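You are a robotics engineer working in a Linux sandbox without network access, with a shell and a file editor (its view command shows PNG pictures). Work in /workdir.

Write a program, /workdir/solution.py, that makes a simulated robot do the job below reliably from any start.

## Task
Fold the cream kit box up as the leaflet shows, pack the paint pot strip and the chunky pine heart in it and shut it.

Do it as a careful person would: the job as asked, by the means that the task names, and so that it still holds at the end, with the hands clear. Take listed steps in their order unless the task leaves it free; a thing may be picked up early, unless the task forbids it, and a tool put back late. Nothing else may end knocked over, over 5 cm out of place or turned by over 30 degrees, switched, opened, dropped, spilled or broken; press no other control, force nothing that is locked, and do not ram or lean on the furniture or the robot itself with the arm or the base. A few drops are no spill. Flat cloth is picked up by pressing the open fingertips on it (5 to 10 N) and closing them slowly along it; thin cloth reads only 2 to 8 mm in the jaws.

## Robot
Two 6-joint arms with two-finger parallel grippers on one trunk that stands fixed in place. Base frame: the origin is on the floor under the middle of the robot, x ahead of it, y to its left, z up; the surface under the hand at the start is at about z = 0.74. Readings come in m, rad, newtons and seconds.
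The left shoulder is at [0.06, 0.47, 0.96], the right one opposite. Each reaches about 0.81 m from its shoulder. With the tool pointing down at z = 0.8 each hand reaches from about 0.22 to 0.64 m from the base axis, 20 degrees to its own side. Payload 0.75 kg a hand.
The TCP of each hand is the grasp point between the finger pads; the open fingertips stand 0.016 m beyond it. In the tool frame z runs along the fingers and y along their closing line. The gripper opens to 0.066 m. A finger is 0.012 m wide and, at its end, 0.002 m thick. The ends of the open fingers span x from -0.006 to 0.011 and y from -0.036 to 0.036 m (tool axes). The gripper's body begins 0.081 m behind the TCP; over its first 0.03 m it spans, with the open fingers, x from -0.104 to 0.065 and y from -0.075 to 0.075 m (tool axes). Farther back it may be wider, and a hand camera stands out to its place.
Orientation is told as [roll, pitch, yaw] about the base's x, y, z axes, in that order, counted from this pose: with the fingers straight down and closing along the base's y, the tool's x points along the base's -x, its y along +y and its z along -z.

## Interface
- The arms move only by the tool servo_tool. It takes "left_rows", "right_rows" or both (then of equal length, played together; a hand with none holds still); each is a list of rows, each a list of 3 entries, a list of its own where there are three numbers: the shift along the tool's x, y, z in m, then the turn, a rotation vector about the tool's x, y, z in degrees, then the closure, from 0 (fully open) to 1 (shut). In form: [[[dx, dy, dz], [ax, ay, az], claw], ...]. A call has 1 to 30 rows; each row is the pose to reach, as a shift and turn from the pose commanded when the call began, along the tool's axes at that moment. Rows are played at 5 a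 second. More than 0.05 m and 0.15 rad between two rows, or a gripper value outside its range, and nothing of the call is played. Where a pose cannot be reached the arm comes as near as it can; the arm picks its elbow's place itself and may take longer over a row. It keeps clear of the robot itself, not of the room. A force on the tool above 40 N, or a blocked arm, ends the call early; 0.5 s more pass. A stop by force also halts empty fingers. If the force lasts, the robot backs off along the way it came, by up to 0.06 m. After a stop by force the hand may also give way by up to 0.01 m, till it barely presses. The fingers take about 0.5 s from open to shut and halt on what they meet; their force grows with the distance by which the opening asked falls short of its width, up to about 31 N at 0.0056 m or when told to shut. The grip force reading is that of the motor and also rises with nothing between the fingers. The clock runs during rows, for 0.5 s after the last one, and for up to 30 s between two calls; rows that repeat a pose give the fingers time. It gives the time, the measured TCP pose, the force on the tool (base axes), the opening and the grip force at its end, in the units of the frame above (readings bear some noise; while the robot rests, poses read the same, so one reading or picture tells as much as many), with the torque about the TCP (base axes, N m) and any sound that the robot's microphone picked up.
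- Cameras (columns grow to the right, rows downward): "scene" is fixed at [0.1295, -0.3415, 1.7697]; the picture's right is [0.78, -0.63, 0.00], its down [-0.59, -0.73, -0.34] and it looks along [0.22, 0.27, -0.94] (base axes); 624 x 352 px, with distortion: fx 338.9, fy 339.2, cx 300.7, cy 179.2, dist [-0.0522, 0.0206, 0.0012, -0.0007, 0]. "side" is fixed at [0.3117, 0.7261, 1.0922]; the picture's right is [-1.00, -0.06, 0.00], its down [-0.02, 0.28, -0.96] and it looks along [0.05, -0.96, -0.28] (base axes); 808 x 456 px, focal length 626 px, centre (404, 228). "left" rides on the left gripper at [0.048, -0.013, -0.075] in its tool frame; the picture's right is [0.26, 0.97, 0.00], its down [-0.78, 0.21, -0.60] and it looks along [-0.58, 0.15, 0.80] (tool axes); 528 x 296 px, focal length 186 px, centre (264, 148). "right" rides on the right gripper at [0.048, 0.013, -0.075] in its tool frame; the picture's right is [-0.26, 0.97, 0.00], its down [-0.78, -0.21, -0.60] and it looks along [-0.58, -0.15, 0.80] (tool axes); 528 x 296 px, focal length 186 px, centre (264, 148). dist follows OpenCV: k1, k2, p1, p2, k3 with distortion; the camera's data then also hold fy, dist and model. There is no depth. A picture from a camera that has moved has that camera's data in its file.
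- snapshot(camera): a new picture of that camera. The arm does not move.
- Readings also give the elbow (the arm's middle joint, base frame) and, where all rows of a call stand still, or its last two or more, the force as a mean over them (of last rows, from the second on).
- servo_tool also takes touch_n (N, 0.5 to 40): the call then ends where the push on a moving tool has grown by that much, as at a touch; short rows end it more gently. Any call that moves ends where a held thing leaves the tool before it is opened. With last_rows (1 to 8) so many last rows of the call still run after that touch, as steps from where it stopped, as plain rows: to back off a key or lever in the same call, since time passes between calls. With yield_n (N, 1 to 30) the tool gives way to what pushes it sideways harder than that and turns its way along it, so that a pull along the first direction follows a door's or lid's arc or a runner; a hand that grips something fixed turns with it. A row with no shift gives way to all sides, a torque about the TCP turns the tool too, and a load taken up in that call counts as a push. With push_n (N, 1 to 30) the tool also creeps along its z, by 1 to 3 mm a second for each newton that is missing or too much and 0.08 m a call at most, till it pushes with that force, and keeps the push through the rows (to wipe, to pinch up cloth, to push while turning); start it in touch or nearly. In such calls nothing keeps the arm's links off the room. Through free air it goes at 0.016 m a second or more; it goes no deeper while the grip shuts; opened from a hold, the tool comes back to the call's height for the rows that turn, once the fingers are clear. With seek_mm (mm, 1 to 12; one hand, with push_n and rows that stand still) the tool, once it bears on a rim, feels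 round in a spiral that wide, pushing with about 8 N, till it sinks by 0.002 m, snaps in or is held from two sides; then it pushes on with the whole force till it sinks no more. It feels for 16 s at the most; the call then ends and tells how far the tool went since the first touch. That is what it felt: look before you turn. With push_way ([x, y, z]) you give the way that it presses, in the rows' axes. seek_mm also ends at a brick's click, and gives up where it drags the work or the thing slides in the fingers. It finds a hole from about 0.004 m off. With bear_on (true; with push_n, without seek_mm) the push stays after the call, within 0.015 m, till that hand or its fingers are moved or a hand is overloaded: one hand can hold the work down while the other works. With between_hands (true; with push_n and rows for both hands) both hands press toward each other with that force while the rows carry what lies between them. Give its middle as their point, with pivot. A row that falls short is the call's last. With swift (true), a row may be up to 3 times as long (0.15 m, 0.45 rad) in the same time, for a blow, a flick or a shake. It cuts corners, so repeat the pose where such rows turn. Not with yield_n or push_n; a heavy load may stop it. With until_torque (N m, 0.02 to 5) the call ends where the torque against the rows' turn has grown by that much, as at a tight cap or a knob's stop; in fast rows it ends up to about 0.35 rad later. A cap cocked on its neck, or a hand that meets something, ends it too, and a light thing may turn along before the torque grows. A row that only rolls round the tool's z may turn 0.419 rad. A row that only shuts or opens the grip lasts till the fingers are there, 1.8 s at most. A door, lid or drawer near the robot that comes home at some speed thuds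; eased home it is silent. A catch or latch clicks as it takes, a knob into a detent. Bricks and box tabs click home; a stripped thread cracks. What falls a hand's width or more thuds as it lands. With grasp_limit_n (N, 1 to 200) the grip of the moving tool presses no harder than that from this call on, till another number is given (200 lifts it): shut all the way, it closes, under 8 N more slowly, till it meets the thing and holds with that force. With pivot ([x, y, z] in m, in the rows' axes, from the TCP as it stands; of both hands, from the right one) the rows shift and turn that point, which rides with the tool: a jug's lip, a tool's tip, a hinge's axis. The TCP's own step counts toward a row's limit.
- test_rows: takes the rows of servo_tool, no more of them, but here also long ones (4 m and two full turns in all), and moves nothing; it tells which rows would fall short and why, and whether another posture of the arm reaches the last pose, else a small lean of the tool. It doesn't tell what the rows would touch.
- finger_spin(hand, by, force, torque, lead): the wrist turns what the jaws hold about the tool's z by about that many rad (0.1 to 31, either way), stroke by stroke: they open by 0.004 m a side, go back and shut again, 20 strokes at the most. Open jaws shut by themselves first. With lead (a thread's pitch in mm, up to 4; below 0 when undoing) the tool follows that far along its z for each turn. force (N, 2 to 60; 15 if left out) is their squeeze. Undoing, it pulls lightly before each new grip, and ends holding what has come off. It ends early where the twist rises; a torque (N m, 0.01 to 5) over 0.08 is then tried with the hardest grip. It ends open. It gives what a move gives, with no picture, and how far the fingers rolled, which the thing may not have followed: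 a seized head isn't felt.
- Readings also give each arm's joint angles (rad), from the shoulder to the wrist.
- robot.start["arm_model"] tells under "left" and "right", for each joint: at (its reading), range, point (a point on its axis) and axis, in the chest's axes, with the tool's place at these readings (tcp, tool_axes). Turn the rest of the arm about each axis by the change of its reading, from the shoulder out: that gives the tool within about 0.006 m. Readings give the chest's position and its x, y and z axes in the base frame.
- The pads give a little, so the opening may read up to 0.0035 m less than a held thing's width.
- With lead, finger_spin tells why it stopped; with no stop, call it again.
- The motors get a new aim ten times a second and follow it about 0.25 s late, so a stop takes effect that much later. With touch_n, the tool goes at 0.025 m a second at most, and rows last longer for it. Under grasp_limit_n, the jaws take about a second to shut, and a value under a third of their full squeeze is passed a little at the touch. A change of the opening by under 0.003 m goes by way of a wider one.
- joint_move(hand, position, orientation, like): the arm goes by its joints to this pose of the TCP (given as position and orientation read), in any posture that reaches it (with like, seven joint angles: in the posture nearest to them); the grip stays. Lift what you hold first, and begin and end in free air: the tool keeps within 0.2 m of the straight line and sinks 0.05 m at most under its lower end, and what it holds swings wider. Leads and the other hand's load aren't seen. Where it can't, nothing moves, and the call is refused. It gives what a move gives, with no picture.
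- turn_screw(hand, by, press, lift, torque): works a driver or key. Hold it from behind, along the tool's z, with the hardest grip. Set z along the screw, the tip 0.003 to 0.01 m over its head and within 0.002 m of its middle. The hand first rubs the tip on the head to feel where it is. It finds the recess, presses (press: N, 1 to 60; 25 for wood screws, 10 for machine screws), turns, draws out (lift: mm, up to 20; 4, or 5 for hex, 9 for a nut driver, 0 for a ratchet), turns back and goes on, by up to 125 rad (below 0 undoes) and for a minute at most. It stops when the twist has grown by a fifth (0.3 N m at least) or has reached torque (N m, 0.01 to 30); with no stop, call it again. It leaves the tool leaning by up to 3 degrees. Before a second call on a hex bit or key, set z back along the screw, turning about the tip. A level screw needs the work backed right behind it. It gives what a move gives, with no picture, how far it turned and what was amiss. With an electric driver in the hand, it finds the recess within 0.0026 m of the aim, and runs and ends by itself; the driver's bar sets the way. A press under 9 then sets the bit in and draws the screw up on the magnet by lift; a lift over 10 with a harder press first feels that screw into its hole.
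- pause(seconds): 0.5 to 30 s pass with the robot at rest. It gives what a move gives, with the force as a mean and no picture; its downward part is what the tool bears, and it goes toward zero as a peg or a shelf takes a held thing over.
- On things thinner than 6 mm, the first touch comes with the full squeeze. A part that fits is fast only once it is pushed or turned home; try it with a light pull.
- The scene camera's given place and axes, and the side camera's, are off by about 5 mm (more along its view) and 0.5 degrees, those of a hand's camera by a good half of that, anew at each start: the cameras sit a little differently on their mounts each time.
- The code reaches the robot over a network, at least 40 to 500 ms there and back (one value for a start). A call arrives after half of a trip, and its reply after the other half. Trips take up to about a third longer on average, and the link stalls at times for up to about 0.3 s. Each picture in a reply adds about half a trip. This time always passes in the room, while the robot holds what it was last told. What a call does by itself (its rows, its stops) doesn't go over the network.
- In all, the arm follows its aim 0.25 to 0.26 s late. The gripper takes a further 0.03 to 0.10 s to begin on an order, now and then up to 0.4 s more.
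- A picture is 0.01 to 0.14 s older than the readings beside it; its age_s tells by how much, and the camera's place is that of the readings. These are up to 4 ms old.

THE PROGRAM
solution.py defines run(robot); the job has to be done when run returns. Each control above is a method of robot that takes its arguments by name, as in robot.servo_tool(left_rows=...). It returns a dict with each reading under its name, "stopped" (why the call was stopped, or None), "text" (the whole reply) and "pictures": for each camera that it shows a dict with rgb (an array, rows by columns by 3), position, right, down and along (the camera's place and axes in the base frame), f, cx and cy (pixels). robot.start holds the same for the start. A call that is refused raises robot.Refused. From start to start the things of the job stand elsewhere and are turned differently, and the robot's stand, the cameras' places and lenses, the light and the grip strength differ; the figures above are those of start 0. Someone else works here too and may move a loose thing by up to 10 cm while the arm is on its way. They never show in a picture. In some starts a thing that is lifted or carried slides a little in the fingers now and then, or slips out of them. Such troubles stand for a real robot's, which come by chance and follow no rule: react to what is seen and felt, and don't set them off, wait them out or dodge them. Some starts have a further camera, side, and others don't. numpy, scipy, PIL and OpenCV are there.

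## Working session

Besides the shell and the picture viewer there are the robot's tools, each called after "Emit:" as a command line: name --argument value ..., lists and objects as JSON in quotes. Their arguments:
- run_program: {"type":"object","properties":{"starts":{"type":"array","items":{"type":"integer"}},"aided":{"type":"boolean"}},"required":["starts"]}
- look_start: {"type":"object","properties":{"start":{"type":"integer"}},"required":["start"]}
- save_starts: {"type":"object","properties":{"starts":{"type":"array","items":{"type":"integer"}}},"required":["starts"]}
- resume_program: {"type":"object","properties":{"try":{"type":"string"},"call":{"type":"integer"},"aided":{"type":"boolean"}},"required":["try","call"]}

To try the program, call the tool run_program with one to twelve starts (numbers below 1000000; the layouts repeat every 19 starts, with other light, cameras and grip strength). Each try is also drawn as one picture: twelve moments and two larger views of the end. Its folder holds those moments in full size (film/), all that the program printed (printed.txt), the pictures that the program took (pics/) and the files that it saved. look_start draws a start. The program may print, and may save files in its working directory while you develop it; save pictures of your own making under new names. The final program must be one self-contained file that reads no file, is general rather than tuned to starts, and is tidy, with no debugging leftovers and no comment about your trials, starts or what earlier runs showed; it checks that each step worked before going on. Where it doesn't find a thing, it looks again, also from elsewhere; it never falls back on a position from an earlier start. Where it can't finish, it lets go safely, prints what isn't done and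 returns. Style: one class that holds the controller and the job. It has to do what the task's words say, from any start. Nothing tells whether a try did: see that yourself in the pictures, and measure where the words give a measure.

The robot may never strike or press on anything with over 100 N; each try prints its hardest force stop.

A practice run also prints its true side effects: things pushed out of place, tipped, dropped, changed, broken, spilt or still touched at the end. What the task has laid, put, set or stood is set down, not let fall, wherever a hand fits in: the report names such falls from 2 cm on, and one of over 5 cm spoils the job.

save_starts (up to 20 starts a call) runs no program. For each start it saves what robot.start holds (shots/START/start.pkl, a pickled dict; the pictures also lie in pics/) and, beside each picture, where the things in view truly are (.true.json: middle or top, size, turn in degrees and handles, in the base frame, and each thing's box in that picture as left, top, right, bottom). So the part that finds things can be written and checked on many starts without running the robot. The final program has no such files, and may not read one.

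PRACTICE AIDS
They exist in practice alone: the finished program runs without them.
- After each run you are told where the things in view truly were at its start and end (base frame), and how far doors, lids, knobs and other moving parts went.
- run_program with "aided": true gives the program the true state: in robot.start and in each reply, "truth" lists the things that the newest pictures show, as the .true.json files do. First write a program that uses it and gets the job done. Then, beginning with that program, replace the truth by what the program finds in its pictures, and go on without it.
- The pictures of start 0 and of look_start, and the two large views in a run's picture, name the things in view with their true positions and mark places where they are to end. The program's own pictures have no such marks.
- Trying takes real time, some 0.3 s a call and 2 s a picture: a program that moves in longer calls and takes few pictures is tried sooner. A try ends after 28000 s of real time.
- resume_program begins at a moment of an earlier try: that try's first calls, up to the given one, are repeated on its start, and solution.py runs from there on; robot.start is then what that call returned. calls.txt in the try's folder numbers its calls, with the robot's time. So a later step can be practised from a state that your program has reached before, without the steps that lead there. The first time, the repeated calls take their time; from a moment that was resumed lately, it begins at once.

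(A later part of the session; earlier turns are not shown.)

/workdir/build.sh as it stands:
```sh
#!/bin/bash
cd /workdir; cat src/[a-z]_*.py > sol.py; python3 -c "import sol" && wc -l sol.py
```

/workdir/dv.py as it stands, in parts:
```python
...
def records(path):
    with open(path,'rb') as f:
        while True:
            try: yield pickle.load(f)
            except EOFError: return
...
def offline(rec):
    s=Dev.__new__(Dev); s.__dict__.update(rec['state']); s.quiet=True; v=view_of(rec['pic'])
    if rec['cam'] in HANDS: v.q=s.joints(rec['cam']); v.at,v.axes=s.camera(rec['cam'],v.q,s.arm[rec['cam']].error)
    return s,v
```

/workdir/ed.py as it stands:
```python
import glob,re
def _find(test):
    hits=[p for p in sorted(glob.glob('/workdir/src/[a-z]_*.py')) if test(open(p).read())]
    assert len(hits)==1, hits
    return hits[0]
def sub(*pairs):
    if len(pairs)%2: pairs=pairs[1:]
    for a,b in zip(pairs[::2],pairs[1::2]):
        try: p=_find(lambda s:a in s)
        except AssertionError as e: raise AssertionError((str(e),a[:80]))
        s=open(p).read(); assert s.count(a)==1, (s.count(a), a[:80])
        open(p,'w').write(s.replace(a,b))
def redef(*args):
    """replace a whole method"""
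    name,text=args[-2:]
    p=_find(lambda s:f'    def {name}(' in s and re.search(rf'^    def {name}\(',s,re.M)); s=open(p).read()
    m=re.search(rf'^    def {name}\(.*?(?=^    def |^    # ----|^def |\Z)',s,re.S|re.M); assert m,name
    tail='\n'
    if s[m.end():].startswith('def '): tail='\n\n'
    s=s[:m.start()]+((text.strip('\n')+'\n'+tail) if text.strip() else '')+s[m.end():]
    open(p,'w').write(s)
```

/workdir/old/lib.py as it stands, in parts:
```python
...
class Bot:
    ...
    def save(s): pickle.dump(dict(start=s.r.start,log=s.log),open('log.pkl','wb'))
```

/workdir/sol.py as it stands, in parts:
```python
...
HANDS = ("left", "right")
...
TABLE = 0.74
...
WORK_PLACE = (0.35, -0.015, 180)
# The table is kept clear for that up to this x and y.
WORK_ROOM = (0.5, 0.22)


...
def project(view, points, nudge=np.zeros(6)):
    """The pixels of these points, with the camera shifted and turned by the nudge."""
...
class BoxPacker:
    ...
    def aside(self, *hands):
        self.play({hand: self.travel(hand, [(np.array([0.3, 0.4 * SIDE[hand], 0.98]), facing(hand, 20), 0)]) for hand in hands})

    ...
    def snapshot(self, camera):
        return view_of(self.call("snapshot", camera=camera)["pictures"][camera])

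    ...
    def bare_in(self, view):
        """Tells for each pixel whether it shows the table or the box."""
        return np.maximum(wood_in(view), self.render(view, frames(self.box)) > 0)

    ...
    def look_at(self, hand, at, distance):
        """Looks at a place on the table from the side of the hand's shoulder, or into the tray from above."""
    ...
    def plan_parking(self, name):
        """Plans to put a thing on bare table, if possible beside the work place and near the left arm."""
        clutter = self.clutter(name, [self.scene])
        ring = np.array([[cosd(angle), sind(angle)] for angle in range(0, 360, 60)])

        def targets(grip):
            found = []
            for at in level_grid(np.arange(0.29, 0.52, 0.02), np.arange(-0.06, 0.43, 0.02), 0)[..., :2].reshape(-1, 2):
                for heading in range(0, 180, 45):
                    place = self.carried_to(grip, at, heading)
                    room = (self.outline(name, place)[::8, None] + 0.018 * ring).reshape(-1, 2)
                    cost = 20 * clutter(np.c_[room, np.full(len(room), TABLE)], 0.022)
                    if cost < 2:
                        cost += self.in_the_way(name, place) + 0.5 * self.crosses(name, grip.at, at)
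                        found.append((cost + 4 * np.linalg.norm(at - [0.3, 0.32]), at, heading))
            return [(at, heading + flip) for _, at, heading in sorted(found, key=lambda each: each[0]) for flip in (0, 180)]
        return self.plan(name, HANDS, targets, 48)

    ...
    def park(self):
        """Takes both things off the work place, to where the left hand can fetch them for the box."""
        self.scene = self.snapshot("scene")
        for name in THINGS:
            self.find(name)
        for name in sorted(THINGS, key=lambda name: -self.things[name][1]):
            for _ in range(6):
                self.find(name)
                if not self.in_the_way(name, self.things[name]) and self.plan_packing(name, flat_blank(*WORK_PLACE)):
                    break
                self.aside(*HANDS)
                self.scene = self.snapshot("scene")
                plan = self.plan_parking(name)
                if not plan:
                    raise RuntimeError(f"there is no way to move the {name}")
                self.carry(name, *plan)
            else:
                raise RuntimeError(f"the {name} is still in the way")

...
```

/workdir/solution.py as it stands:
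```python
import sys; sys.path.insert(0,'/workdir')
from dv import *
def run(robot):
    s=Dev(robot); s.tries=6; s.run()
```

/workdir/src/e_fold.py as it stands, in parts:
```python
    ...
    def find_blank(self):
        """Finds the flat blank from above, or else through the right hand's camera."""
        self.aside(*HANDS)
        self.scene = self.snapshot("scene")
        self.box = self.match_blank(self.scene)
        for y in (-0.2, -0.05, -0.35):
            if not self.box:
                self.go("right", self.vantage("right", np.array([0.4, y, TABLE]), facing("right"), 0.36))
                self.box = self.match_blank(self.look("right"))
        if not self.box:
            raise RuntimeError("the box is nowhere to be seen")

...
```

```bash
cd /workdir && cat > t8.py <<'E'
from dv import *
from PIL import Image
recs=[r for r in records('runs/095_start117/pics.pkl') if r['cam']=='scene']
print([r['call'] for r in recs][:8])
s,v=offline(recs[3]); s.scene=v
im=np.array(v.lens['rgb']); b=s.bare_in(v)
big=cv2.resize(im,None,fx=2,fy=2,interpolation=cv2.INTER_CUBIC)
mask=cv2.resize(np.uint8(np.dstack([b*255]*3)),None,fx=2,fy=2)
for img in (big,mask):
  for x in np.arange(0.2,0.7,0.1):
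    for y in np.arange(-0.1,0.51,0.1):
        p=project(v,np.array([x,y,TABLE]))*2
        cv2.circle(img,tuple(np.int32(p)),2,(255,0,0),-1)
        cv2.putText(img,f'{x*10:.0f},{y*10:.0f}',tuple(np.int32(p)+3),0,0.35,(255,0,0))
Image.fromarray(np.vstack([big,mask])).save('v/a.png')
E
python3 t8.py
```

```text
[4, 29, 31, 35, 42, 54, 66, 78]
```

View /workdir/v/a.png

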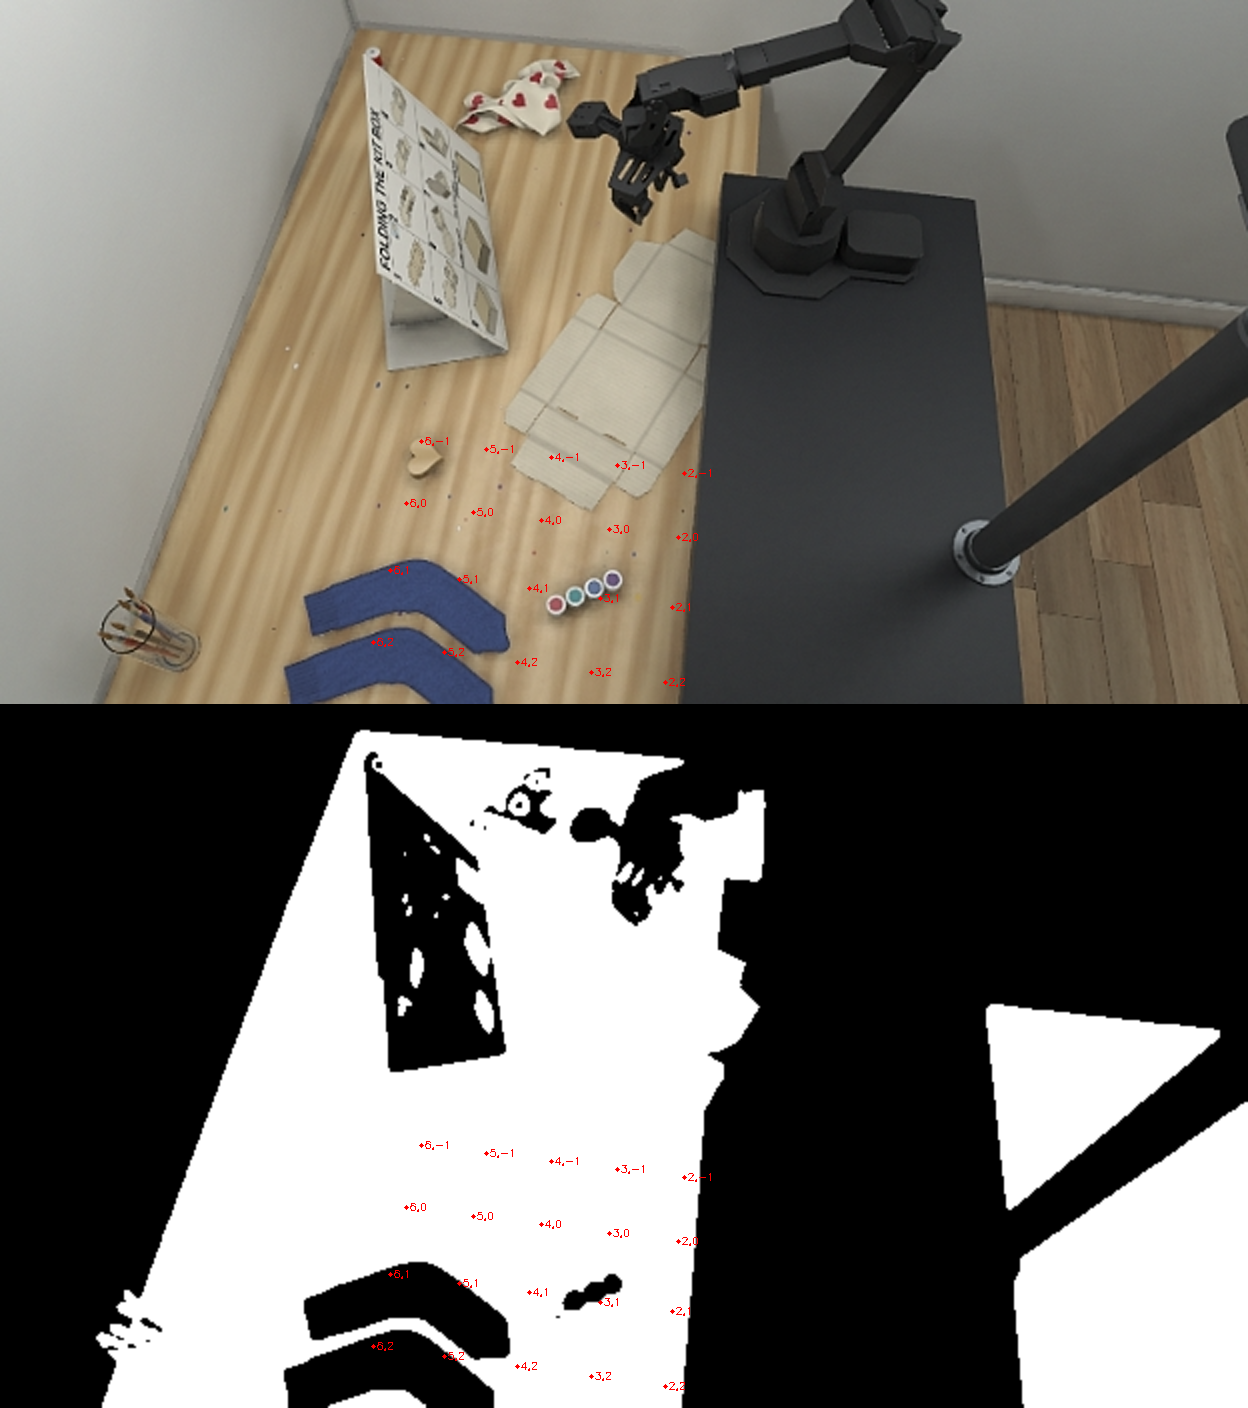

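```bash
cd /workdir && cat > /tmp/e.py <<'E'
from ed import *
sub('''        clutter = self.clutter(name, [self.scene])
        ring =''','''        beside = self.look_at("left", np.array(PARKING), 0.3)
        self.aside(*HANDS)
        self.scene = self.snapshot("scene")
        clutter = self.clutter(name, [self.scene, beside])
        ring =''',
'''np.linalg.norm(at - [0.3, 0.32])''','''np.linalg.norm(at - PARKING)''',
'''                self.aside(*HANDS)
                self.scene = self.snapshot("scene")
                plan = self.plan_parking(name)
''','''                plan = self.plan_parking(name)
''',
'''# The table is kept clear for that up to this x and y.
WORK_ROOM = (0.5, 0.22)
''','''# The table is kept clear for that up to this x and y; the things to pack wait beside it, where there is room.
WORK_ROOM = (0.5, 0.22)
PARKING = (0.3, 0.32)
''')
E
python3 /tmp/e.py 2>&1 || PYTHONPATH=. python3 /tmp/e.py; ./build.sh; cat src/e_fold.py
```

```text
1568 sol.py
    # ---- Laying the box out ----

    def find_blank(self):
        """Finds the flat blank from above, or else through the right hand's camera."""
        self.aside(*HANDS)
        self.scene = self.snapshot("scene")
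        self.box = self.match_blank(self.scene)
        for y in (-0.2, -0.05, -0.35):
            if not self.box:
                self.go("right", self.vantage("right", np.array([0.4, y, TABLE]), facing("right"), 0.36))
                self.box = self.match_blank(self.look("right"))
        if not self.box:
            raise RuntimeError("the box is nowhere to be seen")

    def learn_arms(self):
        self.find_blank()
        self.study(SIGHTS[:5], 0.04)

    def drag(self, hands, x, y, yaw):
        """Slides the box, which these hands press down, to a place; it takes both hands to turn it."""
        was, goal = np.array([self.box["x"], self.box["y"], self.box["yaw"]]), np.array([x, y, yaw])
        held = {hand: self.tip(hand)[0][:2] - was[:2] for hand in hands}

        def ways(hand, path):
            force, last = -self.arm[hand].load[2], self.tip(hand)[0][:2]
            for at in path:
                pull = TABLE_FRICTION * force * (at - last) / max(np.linalg.norm(at - last), 0.002)
                yield np.r_[at, self.aimed(hand)[0][2]], None, None, np.r_[pull, -force, 0, 0, 0]
                last = at

        def slide(paths):
            self.play({hand: self.route(hand, list(ways(hand, paths[hand]))) for hand in hands})

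        places = np.linspace(was, goal, int(self.off(*goal) / 0.01) + 2)[1:]
        paths = {hand: [place[:2] + about(Z, place[2] - was[2])[:2, :2] @ held[hand] for place in places] for hand in hands}
        slide(paths)
        miss = {hand: paths[hand][-1] - self.tip(hand)[0][:2] for hand in hands}
        if max(map(np.linalg.norm, miss.values())) > 0.003:
            slide({hand: [paths[hand][-1] + np.clip(miss[hand], -0.008, 0.008)] for hand in hands})
        slide({hand: [self.tip(hand)[0][:2]] for hand in hands})
        self.box.update(x=x, y=y, yaw=yaw)

    def off(self, x, y, yaw):
        """How far the box's middle, or its end by being turned, is from a place."""
        return max(abs(x - self.box["x"]), abs(y - self.box["y"]), 0.003 * abs(yaw - self.box["yaw"]))

    def shift(self, place, within=0.01):
        """Brings the box, its lid still flat, to a place with fingertips pressed on it."""
        for _ in range(4):
            if self.off(*place) < within:
                return
            if self.off(self.box["x"], self.box["y"], place[2]) >= within and self.box["y"] > -0.1:
                self.hold_down("right", self.spot(0, 110), facing("right", 0, 20), 1, 7)
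                self.hold_down("left", self.spot(0, -110 if self.box["inner"] < 10 else -20), facing("left", 60, 20), 1, 8)
                self.drag(HANDS, *place)
                self.let_up("left")
                self.aside("left")
            else:
                self.hold_down("right", self.spot(0, 35), facing("right"), 0.5, 6)
                if abs(place[1] - self.box["y"]) > 0.05:
                    self.drag(["right"], place[0], self.box["y"], self.box["yaw"])
                self.drag(["right"], *place[:2], self.box["yaw"])
            self.let_up("right")
            self.relocate(0.012)
        if self.off(*place) > within + 0.008:
            raise RuntimeError("the box doesn't slide into place")

    def relocate(self, moved):
        self.go("right", self.overlook("right"))
        view = self.look("right")
        if self.box["left side"] < 2:
            self.box = self.match_blank(view) or self.box
        self.track([view], {"x": moved, "y": moved, "yaw": 200 * moved})

    def lay_out(self):
        """Slides the blank toward the left hand and off the back of the table, and then square to its place."""
        self.find_blank()
        self.relocate(0.008)
        R, t = frames(self.box)["floor"]
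        if self.box["y"] < -0.09 or self.box["x"] > 0.43:
            self.shift((t[0] + min(0.17 - (RIM @ R.T + t)[:, 0].min(), 0.02), -0.06, self.box["yaw"]), 0.025)
        self.shift(FAR_SIDE_PLACE)
        self.study(SIGHTS, 0)

    # ---- Bending a panel up off the table ----

    def crease(self, name, along, R):
        """Gives the ways of a hand that closes across a crease of the flat drawing, so many mm along it.

        A way is told by one fingertip (-1 the inner, 1 the outer, 0 their middle): how far out from the crease and above
        the card it is, the gap, the tilt toward the box, and how hard that fingertip presses down and pulls inward."""
        panel, (B, t) = PANELS[name], frames(self.box)["floor"]
        out = B @ panel.way
        origin = t + B @ (panel.at + along / 1000 * abs(panel.axis)) + Z * (CARD / 2 + 0.005 * abs(R[2, 0]))

        def way(finger, u, z, gap=66, tilt=0, force=0, pull=0):
            lever, push = (cosd(tilt) * out + sind(tilt) * Z) * finger * gap / 2000, -force * Z - pull * out
            return origin + (u * out + z * Z) / 1000 - lever, about(np.cross(out, Z), tilt) @ R, 1 - gap / 66, np.r_[push, np.cross(lever, push)]
        return way

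    def felt(self, hand, name):
        """Where the inner fingertip is, in mm out from a panel's crease and above the card, and the gap."""
        panel, (B, t), (p, R) = PANELS[name], frames(self.box)["floor"], self.tip(hand)
        out = B @ panel.way
        at = 1000 * (p - t - B @ panel.at) - R[:, 1] * np.sign(R[:, 1] @ out) * self.opening(hand) / 2
        return at @ out, at[2] - 1, self.opening(hand)

    def straddle(self, hand, name, along, inside, gap, tilt, top, force):
        """Sets one fingertip on the card, so many mm inside a crease, with the other one beyond the panel's edge."""
        def course(spin):
            way = self.crease(name, along, self.upright(hand, spin))
            return [way(-1, 3 - inside, 70, gap, tilt)] + [way(-1, -inside, 0, 60, t) for t in np.linspace(tilt, top, 4)]

        spin = min((90, -90) if PANELS[name].way[0] else (0, 180), key=lambda spin: self.posture(hand, course(spin))[1])
        self.go(hand, *course(spin))
        self.check(hand, moved=0.002, **{name: 1.5})
        way = self.crease(name, along, self.upright(hand, spin))
        rows = self.route(hand, [way(-1, 3 - inside, z, gap, tilt) for z in (25, 10)], 0.02)
        rows += [self.route(hand, [way(-1, -inside, z, gap, tilt, f)])[-1] for z, f in ((5, 0), (1, 0), (0, force / 3), (0, force / 1.5))]
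        self.play({hand: rows})
        return way

    def let_go(self, hand, name, way, tilt, expected):
        """Lifts the hand off a bent panel and looks how that has come to rest."""
        u, z, gap = self.felt(hand, name)
        self.arm[hand].claw = 1 - gap / 66
        self.move(hand, way(-1, u, z + 3, gap, tilt), way(-1, u, z + 12, min(gap + 10, 66), tilt - 5), pace=0.2)
        self.move(hand, way(-1, u + 6, 70, 66, 0), way(0, 40, 100), grasp_limit_n=200)
        views = [self.look(hand)]
        self.move(hand, way(0, -60, 130))
        self.box[name] = expected
        ears = {ear: 10 for ear in PANELS if PANELS[ear].parent == name and "side" in name and expected > 60}
        self.track(views + [self.look(hand)], {"x": 0.008, "y": 0.004, "yaw": 1.5, name: 12, **ears})

    def pinch(self, hand, name, along, flat):
        """Pinches a low panel between a fingertip pressed on the card and one at its edge, and tilts it up about the first."""
        length, angle, top, force = LENGTH[name], 0 if flat else max(self.box[name], 3), 38, 17
        inside = 5 if flat else 61 - length * cosd(angle)
        tilt = -2 if flat else -1 if angle < 8 else 0
        way = self.straddle(hand, name, along, inside, min(66, length + inside + 6), tilt, top, force)
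        u, z, _ = self.felt(hand, name)
        p, R, _, load = way(-1, u, z, length * cosd(angle) - u, tilt, force, 3)
        if flat:
            for tight in (2.5, 5.7):
                self.move(hand, (p, R, 1 - (length - u - tight) / 66, load), pace=0.07)
                if self.now[hand + "_grip_force"] > 4:
                    break
        else:
            self.play({hand: [(self.solve(hand, p, R, self.arm[hand].aim)[0], 1, load)] * 4}, grasp_limit_n=5)
        u, z, gap = self.felt(hand, name)
        ways = []
        for t in np.arange(tilt + 1, top, 1.5 if flat else 2.5):
            wider = np.sqrt(length ** 2 - (length * sind(angle) - u * sind(t)) ** 2) - u * cosd(t) - length * cosd(angle) + u
            p, R, _, load = way(-1, u, z + 2 * sind(t), gap + (0 if flat else wider), t, force, 3)
            ways.append((p, R, None, load))
        self.move(hand, *ways, (p, R, None, load / 2))
        self.let_go(hand, name, way, top, 10 if flat else 20 + 0.7 * angle)

    def sweep(self, hand, name, along, angle, force):
        """Holds the card with one fingertip and closes the other one, tilted, over a raised panel till its crease has set."""
        length, top = LENGTH[name], 24
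        way = self.straddle(hand, name, along, min(62 - length * cosd(self.box[name]), 0.95 * length), 66, 2, top, force)
        u, z, _ = self.felt(hand, name)
        z += 2 * sind(top)
        angle = min(angle, 87 + top + np.degrees(np.arcsin(min(-u * cosd(top) / length, 1))))
        gap = (z * cosd(angle) - u * sind(angle)) / sind(angle - top) - 1
        self.move(hand, *[way(-1, u, z, min(0.65 * length - u * cosd(t), 62), t, force, 3) for t in np.linspace(2, top, 3)],
                  way(-1, u, z, gap, top, force, 3), pace=0.08)
        self.wait(1 if name == "inner" else 5)
        self.move(hand, way(-1, u, z - 0.4, min(12 - u, 62), top / 2, force / 2), pace=0.12)
        self.let_go(hand, name, way, top / 2, 0.6 * (angle - 24))

    def lift(self, hand, name, along, least, place=None):
        """Pinches a panel up, again and again, till it stands at this angle by itself."""
        flat = False
        for _ in range(10):
            if self.box[name] >= least:
                return
            if place:
                self.shift(place, 0.02)
            flat = self.box[name] < 8 and not flat
            self.pinch(hand, name, along, flat)
        raise RuntimeError(f"the {name} doesn't come up")

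    def bend(self, hand, name, along, rest, angle, force, place=None):
        """Bends a panel up off the table, and over to this angle till it comes to rest as steep as asked."""
        for sweeps in range(6):
            self.lift(hand, name, along, 40, place)
            if self.box[name] > rest + 2 - 2 * sweeps:
                return
            if place:
                self.shift(place, 0.02)
            self.sweep(hand, name, along, angle, force)
        raise RuntimeError(f"the {name} doesn't stay up")

    # ---- The tray ----

    def fold_sides(self):
        x, y, yaw = NEAR_SIDE_PLACE
        room = min(self.stand_room("right", self.posture("right", [(np.array([x - 0.108, y - 0.05, TABLE]), R)])[0])
                   for R in (about(Z, yaw - 180) @ facing("right", spin) for spin in (90, -90)))
        self.aside("left")
        near = x + np.clip(0.01 - room, -0.012, 0.02), y, yaw
        for name, place, force in (("left side", FAR_SIDE_PLACE, 19), ("right side", near, 13)):
            if self.box[name] < 79:
                self.shift(place)
                self.bend("right", name, 55, 86, 159, force, place)

    def hold_flat(self, hand):
        """Holds the box by the wall that still lies flat on the hand's own side."""
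        self.hold_down(hand, self.spot(0, -118 * SIDE[hand]), self.upright(hand, 90, 15), 0.6, 14)

    def fold_ear(self, hand, name, rest):
        """Takes an ear by its top edge and turns it about its crease."""
        panel, side = PANELS[name], PANELS[PANELS[name].parent]

        def way(angle, flip, up=0, gap=0):
            B, t = frames({**self.box, panel.parent: 90, name: angle})[name]
            top, across = B @ side.way, flip * B[:, 2]
            R = np.array([np.cross(top, across), across, -top]).T
            return t + B @ (side.at + side.way * (41 + up) / 1000 + panel.way * 0.113) + 0.003 * R[:, 0], R, 1 - gap / 66

        def course(flip):
            first = max(self.box[name], -8)
            return [way(first, flip, 45, 50)] + [way(angle, flip) for angle in np.linspace(first, overbend(rest), 12)]

        flip = min((1, -1), key=lambda flip: self.posture(hand, course(flip))[1] + max(-R[0, 0] for _, R, _ in course(flip)))
        self.go(hand, *course(flip))
        self.check(hand, **{name: 8, panel.parent: 3})
        self.move(hand, (*course(flip)[1][:2], None), step=0.02)
        self.move(hand, course(flip)[1], pace=0.15)
        if self.opening(hand) > 0.5:
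            self.move(hand, *course(flip)[2:], swing=0.13)
            self.wait(2)
            self.move(hand, *[way(angle, flip) for angle in np.linspace(overbend(rest), rest, 6)[1:]], swing=0.13)
            self.box[name] = rest - 4
        self.move(hand, way(self.box[name], flip, 0, 30), way(self.box[name], flip, 60, 66), pace=0.15)
        self.check(hand, **{name: 15, panel.parent: 3})

    def fold_ears(self):
        self.shift(WORK_PLACE, 0.009)
        for hand, end, rest in (("right", "back", 92), ("left", "front", 89)):
            ears = [name for name in (f"left {end} ear", f"right {end} ear") if self.box[name] < 78]
            if ears:
                self.hold_flat(OTHER[hand])
                for name in ears:
                    for _ in range(3):
                        self.fold_ear(hand, name, rest)
                        if self.box[name] > 78:
                            break
                    else:
                        raise RuntimeError(f"the {name} doesn't stay in")
                self.let_up(OTHER[hand])

    def raise_front(self):
        """Lifts the front wall by the inner wall, which stands up from its end."""
        way = self.crease("front", 0, self.upright("left"))
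        self.go("left", way(0, 60, 35, 40))
        self.move("left", way(0, 58.3, 35, 0), pace=0.15)
        if self.opening("left") < 0.5:
            raise RuntimeError("the fingers missed the inner wall")
        self.move("left", *[way(0, 58.3 * cosd(a) - 36 * sind(a / 4), 58.3 * sind(a) + 36 * cosd(a / 4) - 1, 0, a / 4)
                            for a in np.linspace(0, 66, 9)[1:]])
        self.move("left", way(0, 30, 88, 50, 10), way(0, 35, 110, 66), pace=0.15)
        self.box.update(front=27, inner=65)
        self.check("left", moved=0.002, front=10, inner=10)

    def roll_front(self):
        """One pad scoops the front wall upright; then the other finger rolls the inner wall over the ears and down against it."""
        way = self.crease("front", -40, self.upright("left", 0, 0, -15))
        first = max(self.box["front"] - 15, 12)
        u, z = 47 * cosd(first), 47 * sind(first)
        self.move("left", way(-1, 50, 110, 66, -45), way(1, u + 45, z + 45, 66, -45), way(1, u, z, 66, -45), step=0.02)
        self.move("left", *[way(1, 48 * cosd(a), 48 * sind(a), 66, -45) for a in np.linspace(first + 8, 94, 8)])
        for low, u, z in ((45, 32, 76), (35, 37, 61), (27, 39, 49), (22, 35, 38), (20, 30, 30)):
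            self.move("left", way(1, -2, low, np.hypot(u, z - low), -np.degrees(np.arctan2(z - low, u))), pace=0.1, step=0.008)
            for _ in range(3):
                if self.lag("left")[2] > 0.013:
                    self.wait(1.5)
            if self.lag("left")[2] > 0.018:
                raise RuntimeError("the inner wall rests on the ears")
        self.move("left", way(1, 1, 18, 0, 0, 4), pace=0.1, step=0.008)
        if self.opening("left") > 11:
            raise RuntimeError("the double wall doesn't close")
        self.move("left", (*self.tip("left"), 0.8, SLACK))
        self.move("left", (None, None, 1), grasp_limit_n=8)
        self.box.update(front=90, ridge=55, inner=123)

    def lock_front(self):
        """The left fingers keep the double wall together while the right ones press its top, till the tabs click home."""
        R = self.upright("right", 55, 20, 15)
        self.let_up("right", 0.07)
        self.settle("right")
        self.move("right", (self.spot(62, -35, 95), R, 0.3))
        self.check("right", moved=0.004, ridge=10, inner=10)
        for y in (-78.5, -76, -81):
            self.move("right", (self.spot(62, y, 72), R, 1))
            self.move("right", (self.spot(62, y, 60),), step=0.005)
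            for force in (10, 22):
                self.move("right", (self.spot(62, y, 53), R, 1, np.r_[-force * Z, 0, 0, 0]))
            for _ in range(2):
                if not self.clicked:
                    self.wait(1.5)
                if not self.clicked:
                    self.release("left", 4)
                    self.move("left", (None, None, 1), grasp_limit_n=6)
            if self.clicked:
                self.release("left", 6)
                self.wait(3)
            self.move("right", (self.spot(62, y, 62), R, 1, SLACK))
            if self.clicked:
                break
        self.move("right", (self.spot(62, -30, 95),))
        self.release("left", 24)
        self.move("left", (self.aimed("left")[0] + 0.07 * Z,), grasp_limit_n=200)

    def fold_front(self):
        if not self.clicked:
            self.shift(WORK_PLACE, 0.025)
            if self.box["front"] < 15 and self.box["inner"] < 62:
                self.hold_flat("right")
                self.bend("left", "inner", 0, 74, 145, 13)
                self.let_up("right")
            self.hold_down("right", self.spot(0, 50), self.upright("right", 0, 15), 0.6, 15)
            self.go("left", self.crease("front", 0, self.upright("left"))(0, 50, 110, 66))
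            self.check("left", inner=4, front=3)
            if self.box["front"] < 15:
                self.raise_front()
            self.roll_front()
            self.lock_front()
        if not self.clicked:
            self.box.update(front=52, ridge=35, inner=75)
            raise RuntimeError("the inner wall's tabs didn't click")
        self.box.update({name: 89 for name in PANELS if "side" in name or "front" in name}, ridge=90, inner=90)
        self.survey()

    # ---- The lid ----

    def hold_tray(self):
        """Holds the tray down by its floor, at the work place."""
        if self.box["back"] + self.box["lid"] < 12:
            self.shift(WORK_PLACE, 0.015)
        self.hold_down("left", self.spot(0, -8), self.upright("left", 90, 30), 0.1, 7)
        if self.off(*WORK_PLACE[:2], self.box["yaw"]) > 0.008:
            self.drag(["left"], *WORK_PLACE[:2], self.box["yaw"])
        self.press("left", 17)
        self.relocate(0.008)

    def by_edge(self, name, x, y, angles, gap=0, up=0, flip=1, slant=0):
        """The way in which the fingers come along the lid from its far end and take a panel at a point of the drawing."""
        B, t = frames({**self.box, **angles})[name]
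        R = about(B[:, 2], -slant) @ np.array([flip * B[:, 0], flip * B[:, 2], -B[:, 1]]).T
        return t + B @ np.array([x, y, 0]) / 1000 - R[:, 2] * up / 1000, R, 1 - gap / 66

    def by_flap(self, angles, gap=0, up=0):
        return self.by_edge("flap", 0, 316, dict(zip(("back", "lid", "flap"), angles)), gap, up)

    def lid_angles(self):
        return self.box["back"], self.box["lid"], self.box["flap"]

    def take_flap(self):
        """Takes the flap by its end: from the table by getting a finger under it, or else along it."""
        if self.box["back"] + self.box["lid"] < 12:
            self.box.update(back=0, lid=0)
            self.lift("right", "flap", 0, 13)
            self.box.update(lid=3, flap=32)
            (p, R, claw), out = self.by_flap(self.lid_angles(), 52), 0.018 * frames(self.box)["floor"][0][:, 1]
            self.go("right", (p + out + 0.02 * Z, R, claw))
            self.move("right", (p + out,), (p,), step=0.008)
        else:
            self.go("right", self.by_flap(self.lid_angles(), 50, 40))
            self.check("right", moved=0.001, back=3, lid=4, flap=5)
            self.move("right", self.by_flap(self.lid_angles(), 50), step=0.02)
        self.move("right", self.by_flap(self.lid_angles()), pace=0.15)
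        if self.opening("right") < 0.5:
            raise RuntimeError("the fingers missed the flap")

    def lead_lid(self, *stops):
        """Leads the back wall, the lid and the flap by the flap through these sets of their angles, and lets go at the last."""
        for stop in stops:
            first = np.array(self.lid_angles())
            self.move("right", *map(self.by_flap, np.linspace(first, stop, int(abs(stop - first).max() / 10) + 2)[1:]))
            if self.opening("right") < 0.5:
                raise RuntimeError("the flap slipped out of the fingers")
            self.box.update(zip(("back", "lid", "flap"), stop))
            if stop[2] > 90:
                self.wait(2)
        self.move("right", self.by_flap(stops[-1], 50), self.by_flap(stops[-1], 66, 50), pace=0.15)

    def raise_lid(self):
        self.take_flap()
        self.lead_lid((0, 60, 10), (0, 105, -15), (45, 60, -15), (85, 36, -26), (35, 45, 0))
        self.box.update(back=30, lid=45)
        self.check("right", moved=0.001, back=3, lid=4, flap=8)

    def fold_wing(self, name, rest):
        """Takes a wing of the standing lid by its end and turns it about its crease."""
        sign = PANELS[name].way[0]

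        def way(angle, flip, up=0, gap=0):
            was = np.array(self.lid_angles()[:2])
            back, lid = was + ([34, 42] - was) * min((angle - self.box[name]) / 75, 1)
            return self.by_edge(name, 107 * sign, 254, {name: angle, "back": back, "lid": lid}, gap, up, flip, 20 * sign)

        def course(flip):
            return [way(self.box[name], flip, 45, 50)] + [way(angle, flip) for angle in np.linspace(self.box[name], overbend(rest), 12)]

        flip = min((1, -1), key=lambda flip: self.posture("right", course(flip))[1])
        self.go("right", *course(flip))
        self.check("right", moved=0.001, back=2, lid=3, **{name: 4})
        self.move("right", way(self.box[name], flip, 0, 50), step=0.02)
        self.move("right", way(self.box[name], flip), pace=0.15)
        if self.opening("right") > 0.5:
            self.move("right", *course(flip)[2:], swing=0.13)
            self.box.update(back=34, lid=42)
            self.wait(4)
            self.move("right", *[way(angle, flip) for angle in np.linspace(overbend(rest), rest + 3, 6)[1:]], swing=0.13)
            self.box[name] = rest
        self.move("right", way(self.box[name], flip, 0, 30), way(self.box[name], flip, 60, 40), pace=0.15)
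        self.box.update(back=29, lid=42)
        self.check("right", moved=0.001, back=2, lid=3, **{name: 10})

    def fold_flap(self):
        self.take_flap()
        self.lead_lid((10, 25, 50), (0, 15, 126), (18, 45, 48))
        self.box.update(back=12, lid=37, flap=58)
        self.check("right", moved=0.001, back=3, lid=4, flap=8)

    def fold_lid(self):
        self.hold_tray()
        for name in ("left wing", "right wing"):
            for _ in range(3):
                if self.box[name] > 85:
                    break
                if self.box["back"] < 15 or self.box["lid"] < 25:
                    self.raise_lid()
                self.fold_wing(name, 90.5)
            if self.box[name] <= 82:
                raise RuntimeError(f"the {name} doesn't stay in")
        self.fold_flap()
        if self.box["flap"] < 42:
            raise RuntimeError("the flap doesn't stay in")
        self.let_up("left", 0.09)

    def astride(self, y, z, gap=0, lean=50):
        """The right hand's way behind the lid, told by where its upper fingertip is over the floor."""
        return self.spot(0, y + gap / 2 * cosd(lean), z - gap / 2 * sind(lean)), self.upright("right", 0, lean), 1 - gap / 66

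    def poke(self, y, z, lean=35):
        return self.spot(0, y, z), self.upright("left", 0, lean), 1

    def nudge(self, hand, *ways, within=0.012):
        self.move(hand, *ways, step=0.012, pace=0.12)
        if np.linalg.norm(self.tip(hand)[0] - ways[-1][0]) > within:
            raise RuntimeError("the lid jams")

    def flap_edge(self, **angles):
        """Where the flap's free edge is, in mm along the box's floor and above it."""
        placed = frames({**self.box, **angles})
        (R, t), (B, floor) = placed["flap"], placed["floor"]
        return 1000 * (B.T @ (t + R @ [0, 0.33, 0] - floor))[1:]

    def lower_lid(self):
        """The right hand brings the back wall up and the lid down till the wings are in, while the left one backs the tray."""
        begun = self.box["back"] > 70 and self.box["lid"] > 55
        over = self.astride(50, 110, 66, 41) if begun else self.astride(300, 70)
        self.play({"left": self.travel("left", [self.poke(-125 if begun else -100, 35, 45)]), "right": self.travel("right", [over])})
        if not begun:
            backward = np.r_[frames(self.box)["floor"][0][:, 1], 0, 0, 0]
            self.move("left", self.poke(-82, 35, 45))
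            self.nudge("right", *[self.astride(*stop) for stop in ((230, 85), (180, 105), (135, 95), (135, 70), (140, 52), (125, 52))])
            self.box.update(back=40, lid=45)
            self.move("left", (None, None, None, 2 * backward))
            for *stop, force in ((110, 65, 10, 1), (95, 73, 30, 2), (76, 77, 50, 5), (60, 78, 58, 4), (48, 76, 66, 1)):
                self.nudge("right", (*self.astride(*stop), -force * backward), within=0.025)
            self.box.update(back=86, lid=69)
        self.nudge("right", (*self.astride(36, 74, 66, 41), SLACK))
        self.nudge("left", (*self.poke(-125, 35, 45), SLACK), (*self.poke(-150, 75)[:2], 0))

    def tuck_flap(self):
        """The left fingers carry the flap's edge over the front wall, and the right hand presses the lid down on it."""
        self.check("left", moved=0.003, lid=4, flap=5)
        y, z = self.flap_edge()
        lid = min(self.box["lid"], 157 - self.box["back"])
        arc = [self.flap_edge(lid=lid, flap=flap) for flap in np.linspace(self.box["flap"] + 12, 100, 4)]
        self.nudge("left", self.poke(y - 20, z - 3), self.poke(y + 6, z - 9), *[self.poke(y + 2, z - 7) for y, z in arc])
        self.nudge("left", self.poke(-54, 54))
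        self.nudge("right", self.astride(34, 68, 64, 36))
        self.nudge("right", self.astride(32.4, 62.4, 62.1, 30.7))
        self.nudge("left", self.poke(-62, 56))
        self.nudge("left", self.poke(-100, 72))
        self.nudge("right", self.astride(31.5, 54, 59, 23))

    def shut(self):
        self.survey(0.004, back=4, lid=4, flap=4)
        self.lower_lid()
        self.tuck_flap()
        self.nudge("left", self.poke(-90, 90), self.poke(-58, 75, 30), self.poke(-58, 56, 30))
        self.wait(5)
        self.nudge("right", self.astride(34, 65, 66, 20), self.astride(60, 140, 66, 20))
        self.nudge("left", self.poke(-58, 70, 30), self.poke(-80, 140, 30))
        self.box.update(back=89, lid=92, flap=86)
        self.survey(back=4, lid=8)
        self.go("left", self.vantage("left", self.spot(0, -80, 50), self.upright("left"), 0.18))
        view, before = self.look("left"), np.array([[self.spot(x, -94, 35) for x in range(-40, 41, 10)]])
        if sample(wood_in(view), project(view, before), 0).mean() < 0.4:
            self.box.update(lid=85, flap=45)
            raise RuntimeError("the flap is outside the front wall")
        if self.box["back"] + self.box["lid"] < 177:
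            raise RuntimeError("the lid doesn't stay shut")

    # ---- The job ----

    def withdraw(self):
        """Lets go of the card and draws both hands back the way they point."""
        for hand in HANDS:
            try:
                if self.opening(hand) < 50:
                    self.release(hand, 14)
                p, R = self.aimed(hand)
                if p[2] < self.headroom(hand):
                    self.move(hand, (p - 0.01 * R[:, 2], R, None, SLACK), (p - 0.04 * R[:, 2] + 0.04 * Z,), step=0.015)
                self.move(hand, (None, None, 0), grasp_limit_n=200)
            except RuntimeError:
                continue

    def run(self):
        ears = [name for name in PANELS if "ear" in name]
        steps = [("finding the box", self.learn_arms, []),
                 ("clearing the work place", self.park, []),
                 ("laying the box out", self.lay_out, []),
                 ("folding the sides up", self.fold_sides, ["left side", "right side"]),
                 ("folding the ears in", self.fold_ears, ears),
                 ("rolling the front wall over", self.fold_front, ["front", "ridge", "inner"]),
                 ("folding the lid, its wings and its flap", self.fold_lid, ["back", "lid", "left wing", "right wing", "flap"]),
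                 ("packing the strip and the heart", self.pack, ["back", "lid"]),
                 ("shutting the lid", self.shut, ["back", "lid", "flap"])]
        for hand in HANDS:
            self.find_fingers(hand)
        for done, (what, step, panels) in enumerate(steps):
            trouble = self.attempt(step, panels)
            if trouble:
                print(f"Not done, because {trouble}:", "; ".join(what for what, _, _ in steps[done:]))
                break
        self.attempt(lambda: self.aside(*HANDS), [])

    def attempt(self, step, panels):
        """Does a step; after trouble, draws back, looks at these panels anew and tries again. Gives the lasting trouble."""
        trouble = None
        for _ in range(6):
            try:
                for hand in HANDS:
                    self.settle(hand)
                if trouble and panels:
                    self.survey(0.02, **{name: 20 for name in panels})
                    self.survey(0.005, **{name: 6 for name in panels})
                step()
                return None
            except RuntimeError as error:
                trouble = str(error)
                self.withdraw()
        return trouble


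def run(robot):
    BoxPacker(robot).run()
```

```bash
cd /workdir && cp sol.py old/sol_096.py && cp sol.py solution.py
```

```text
(no output)
```

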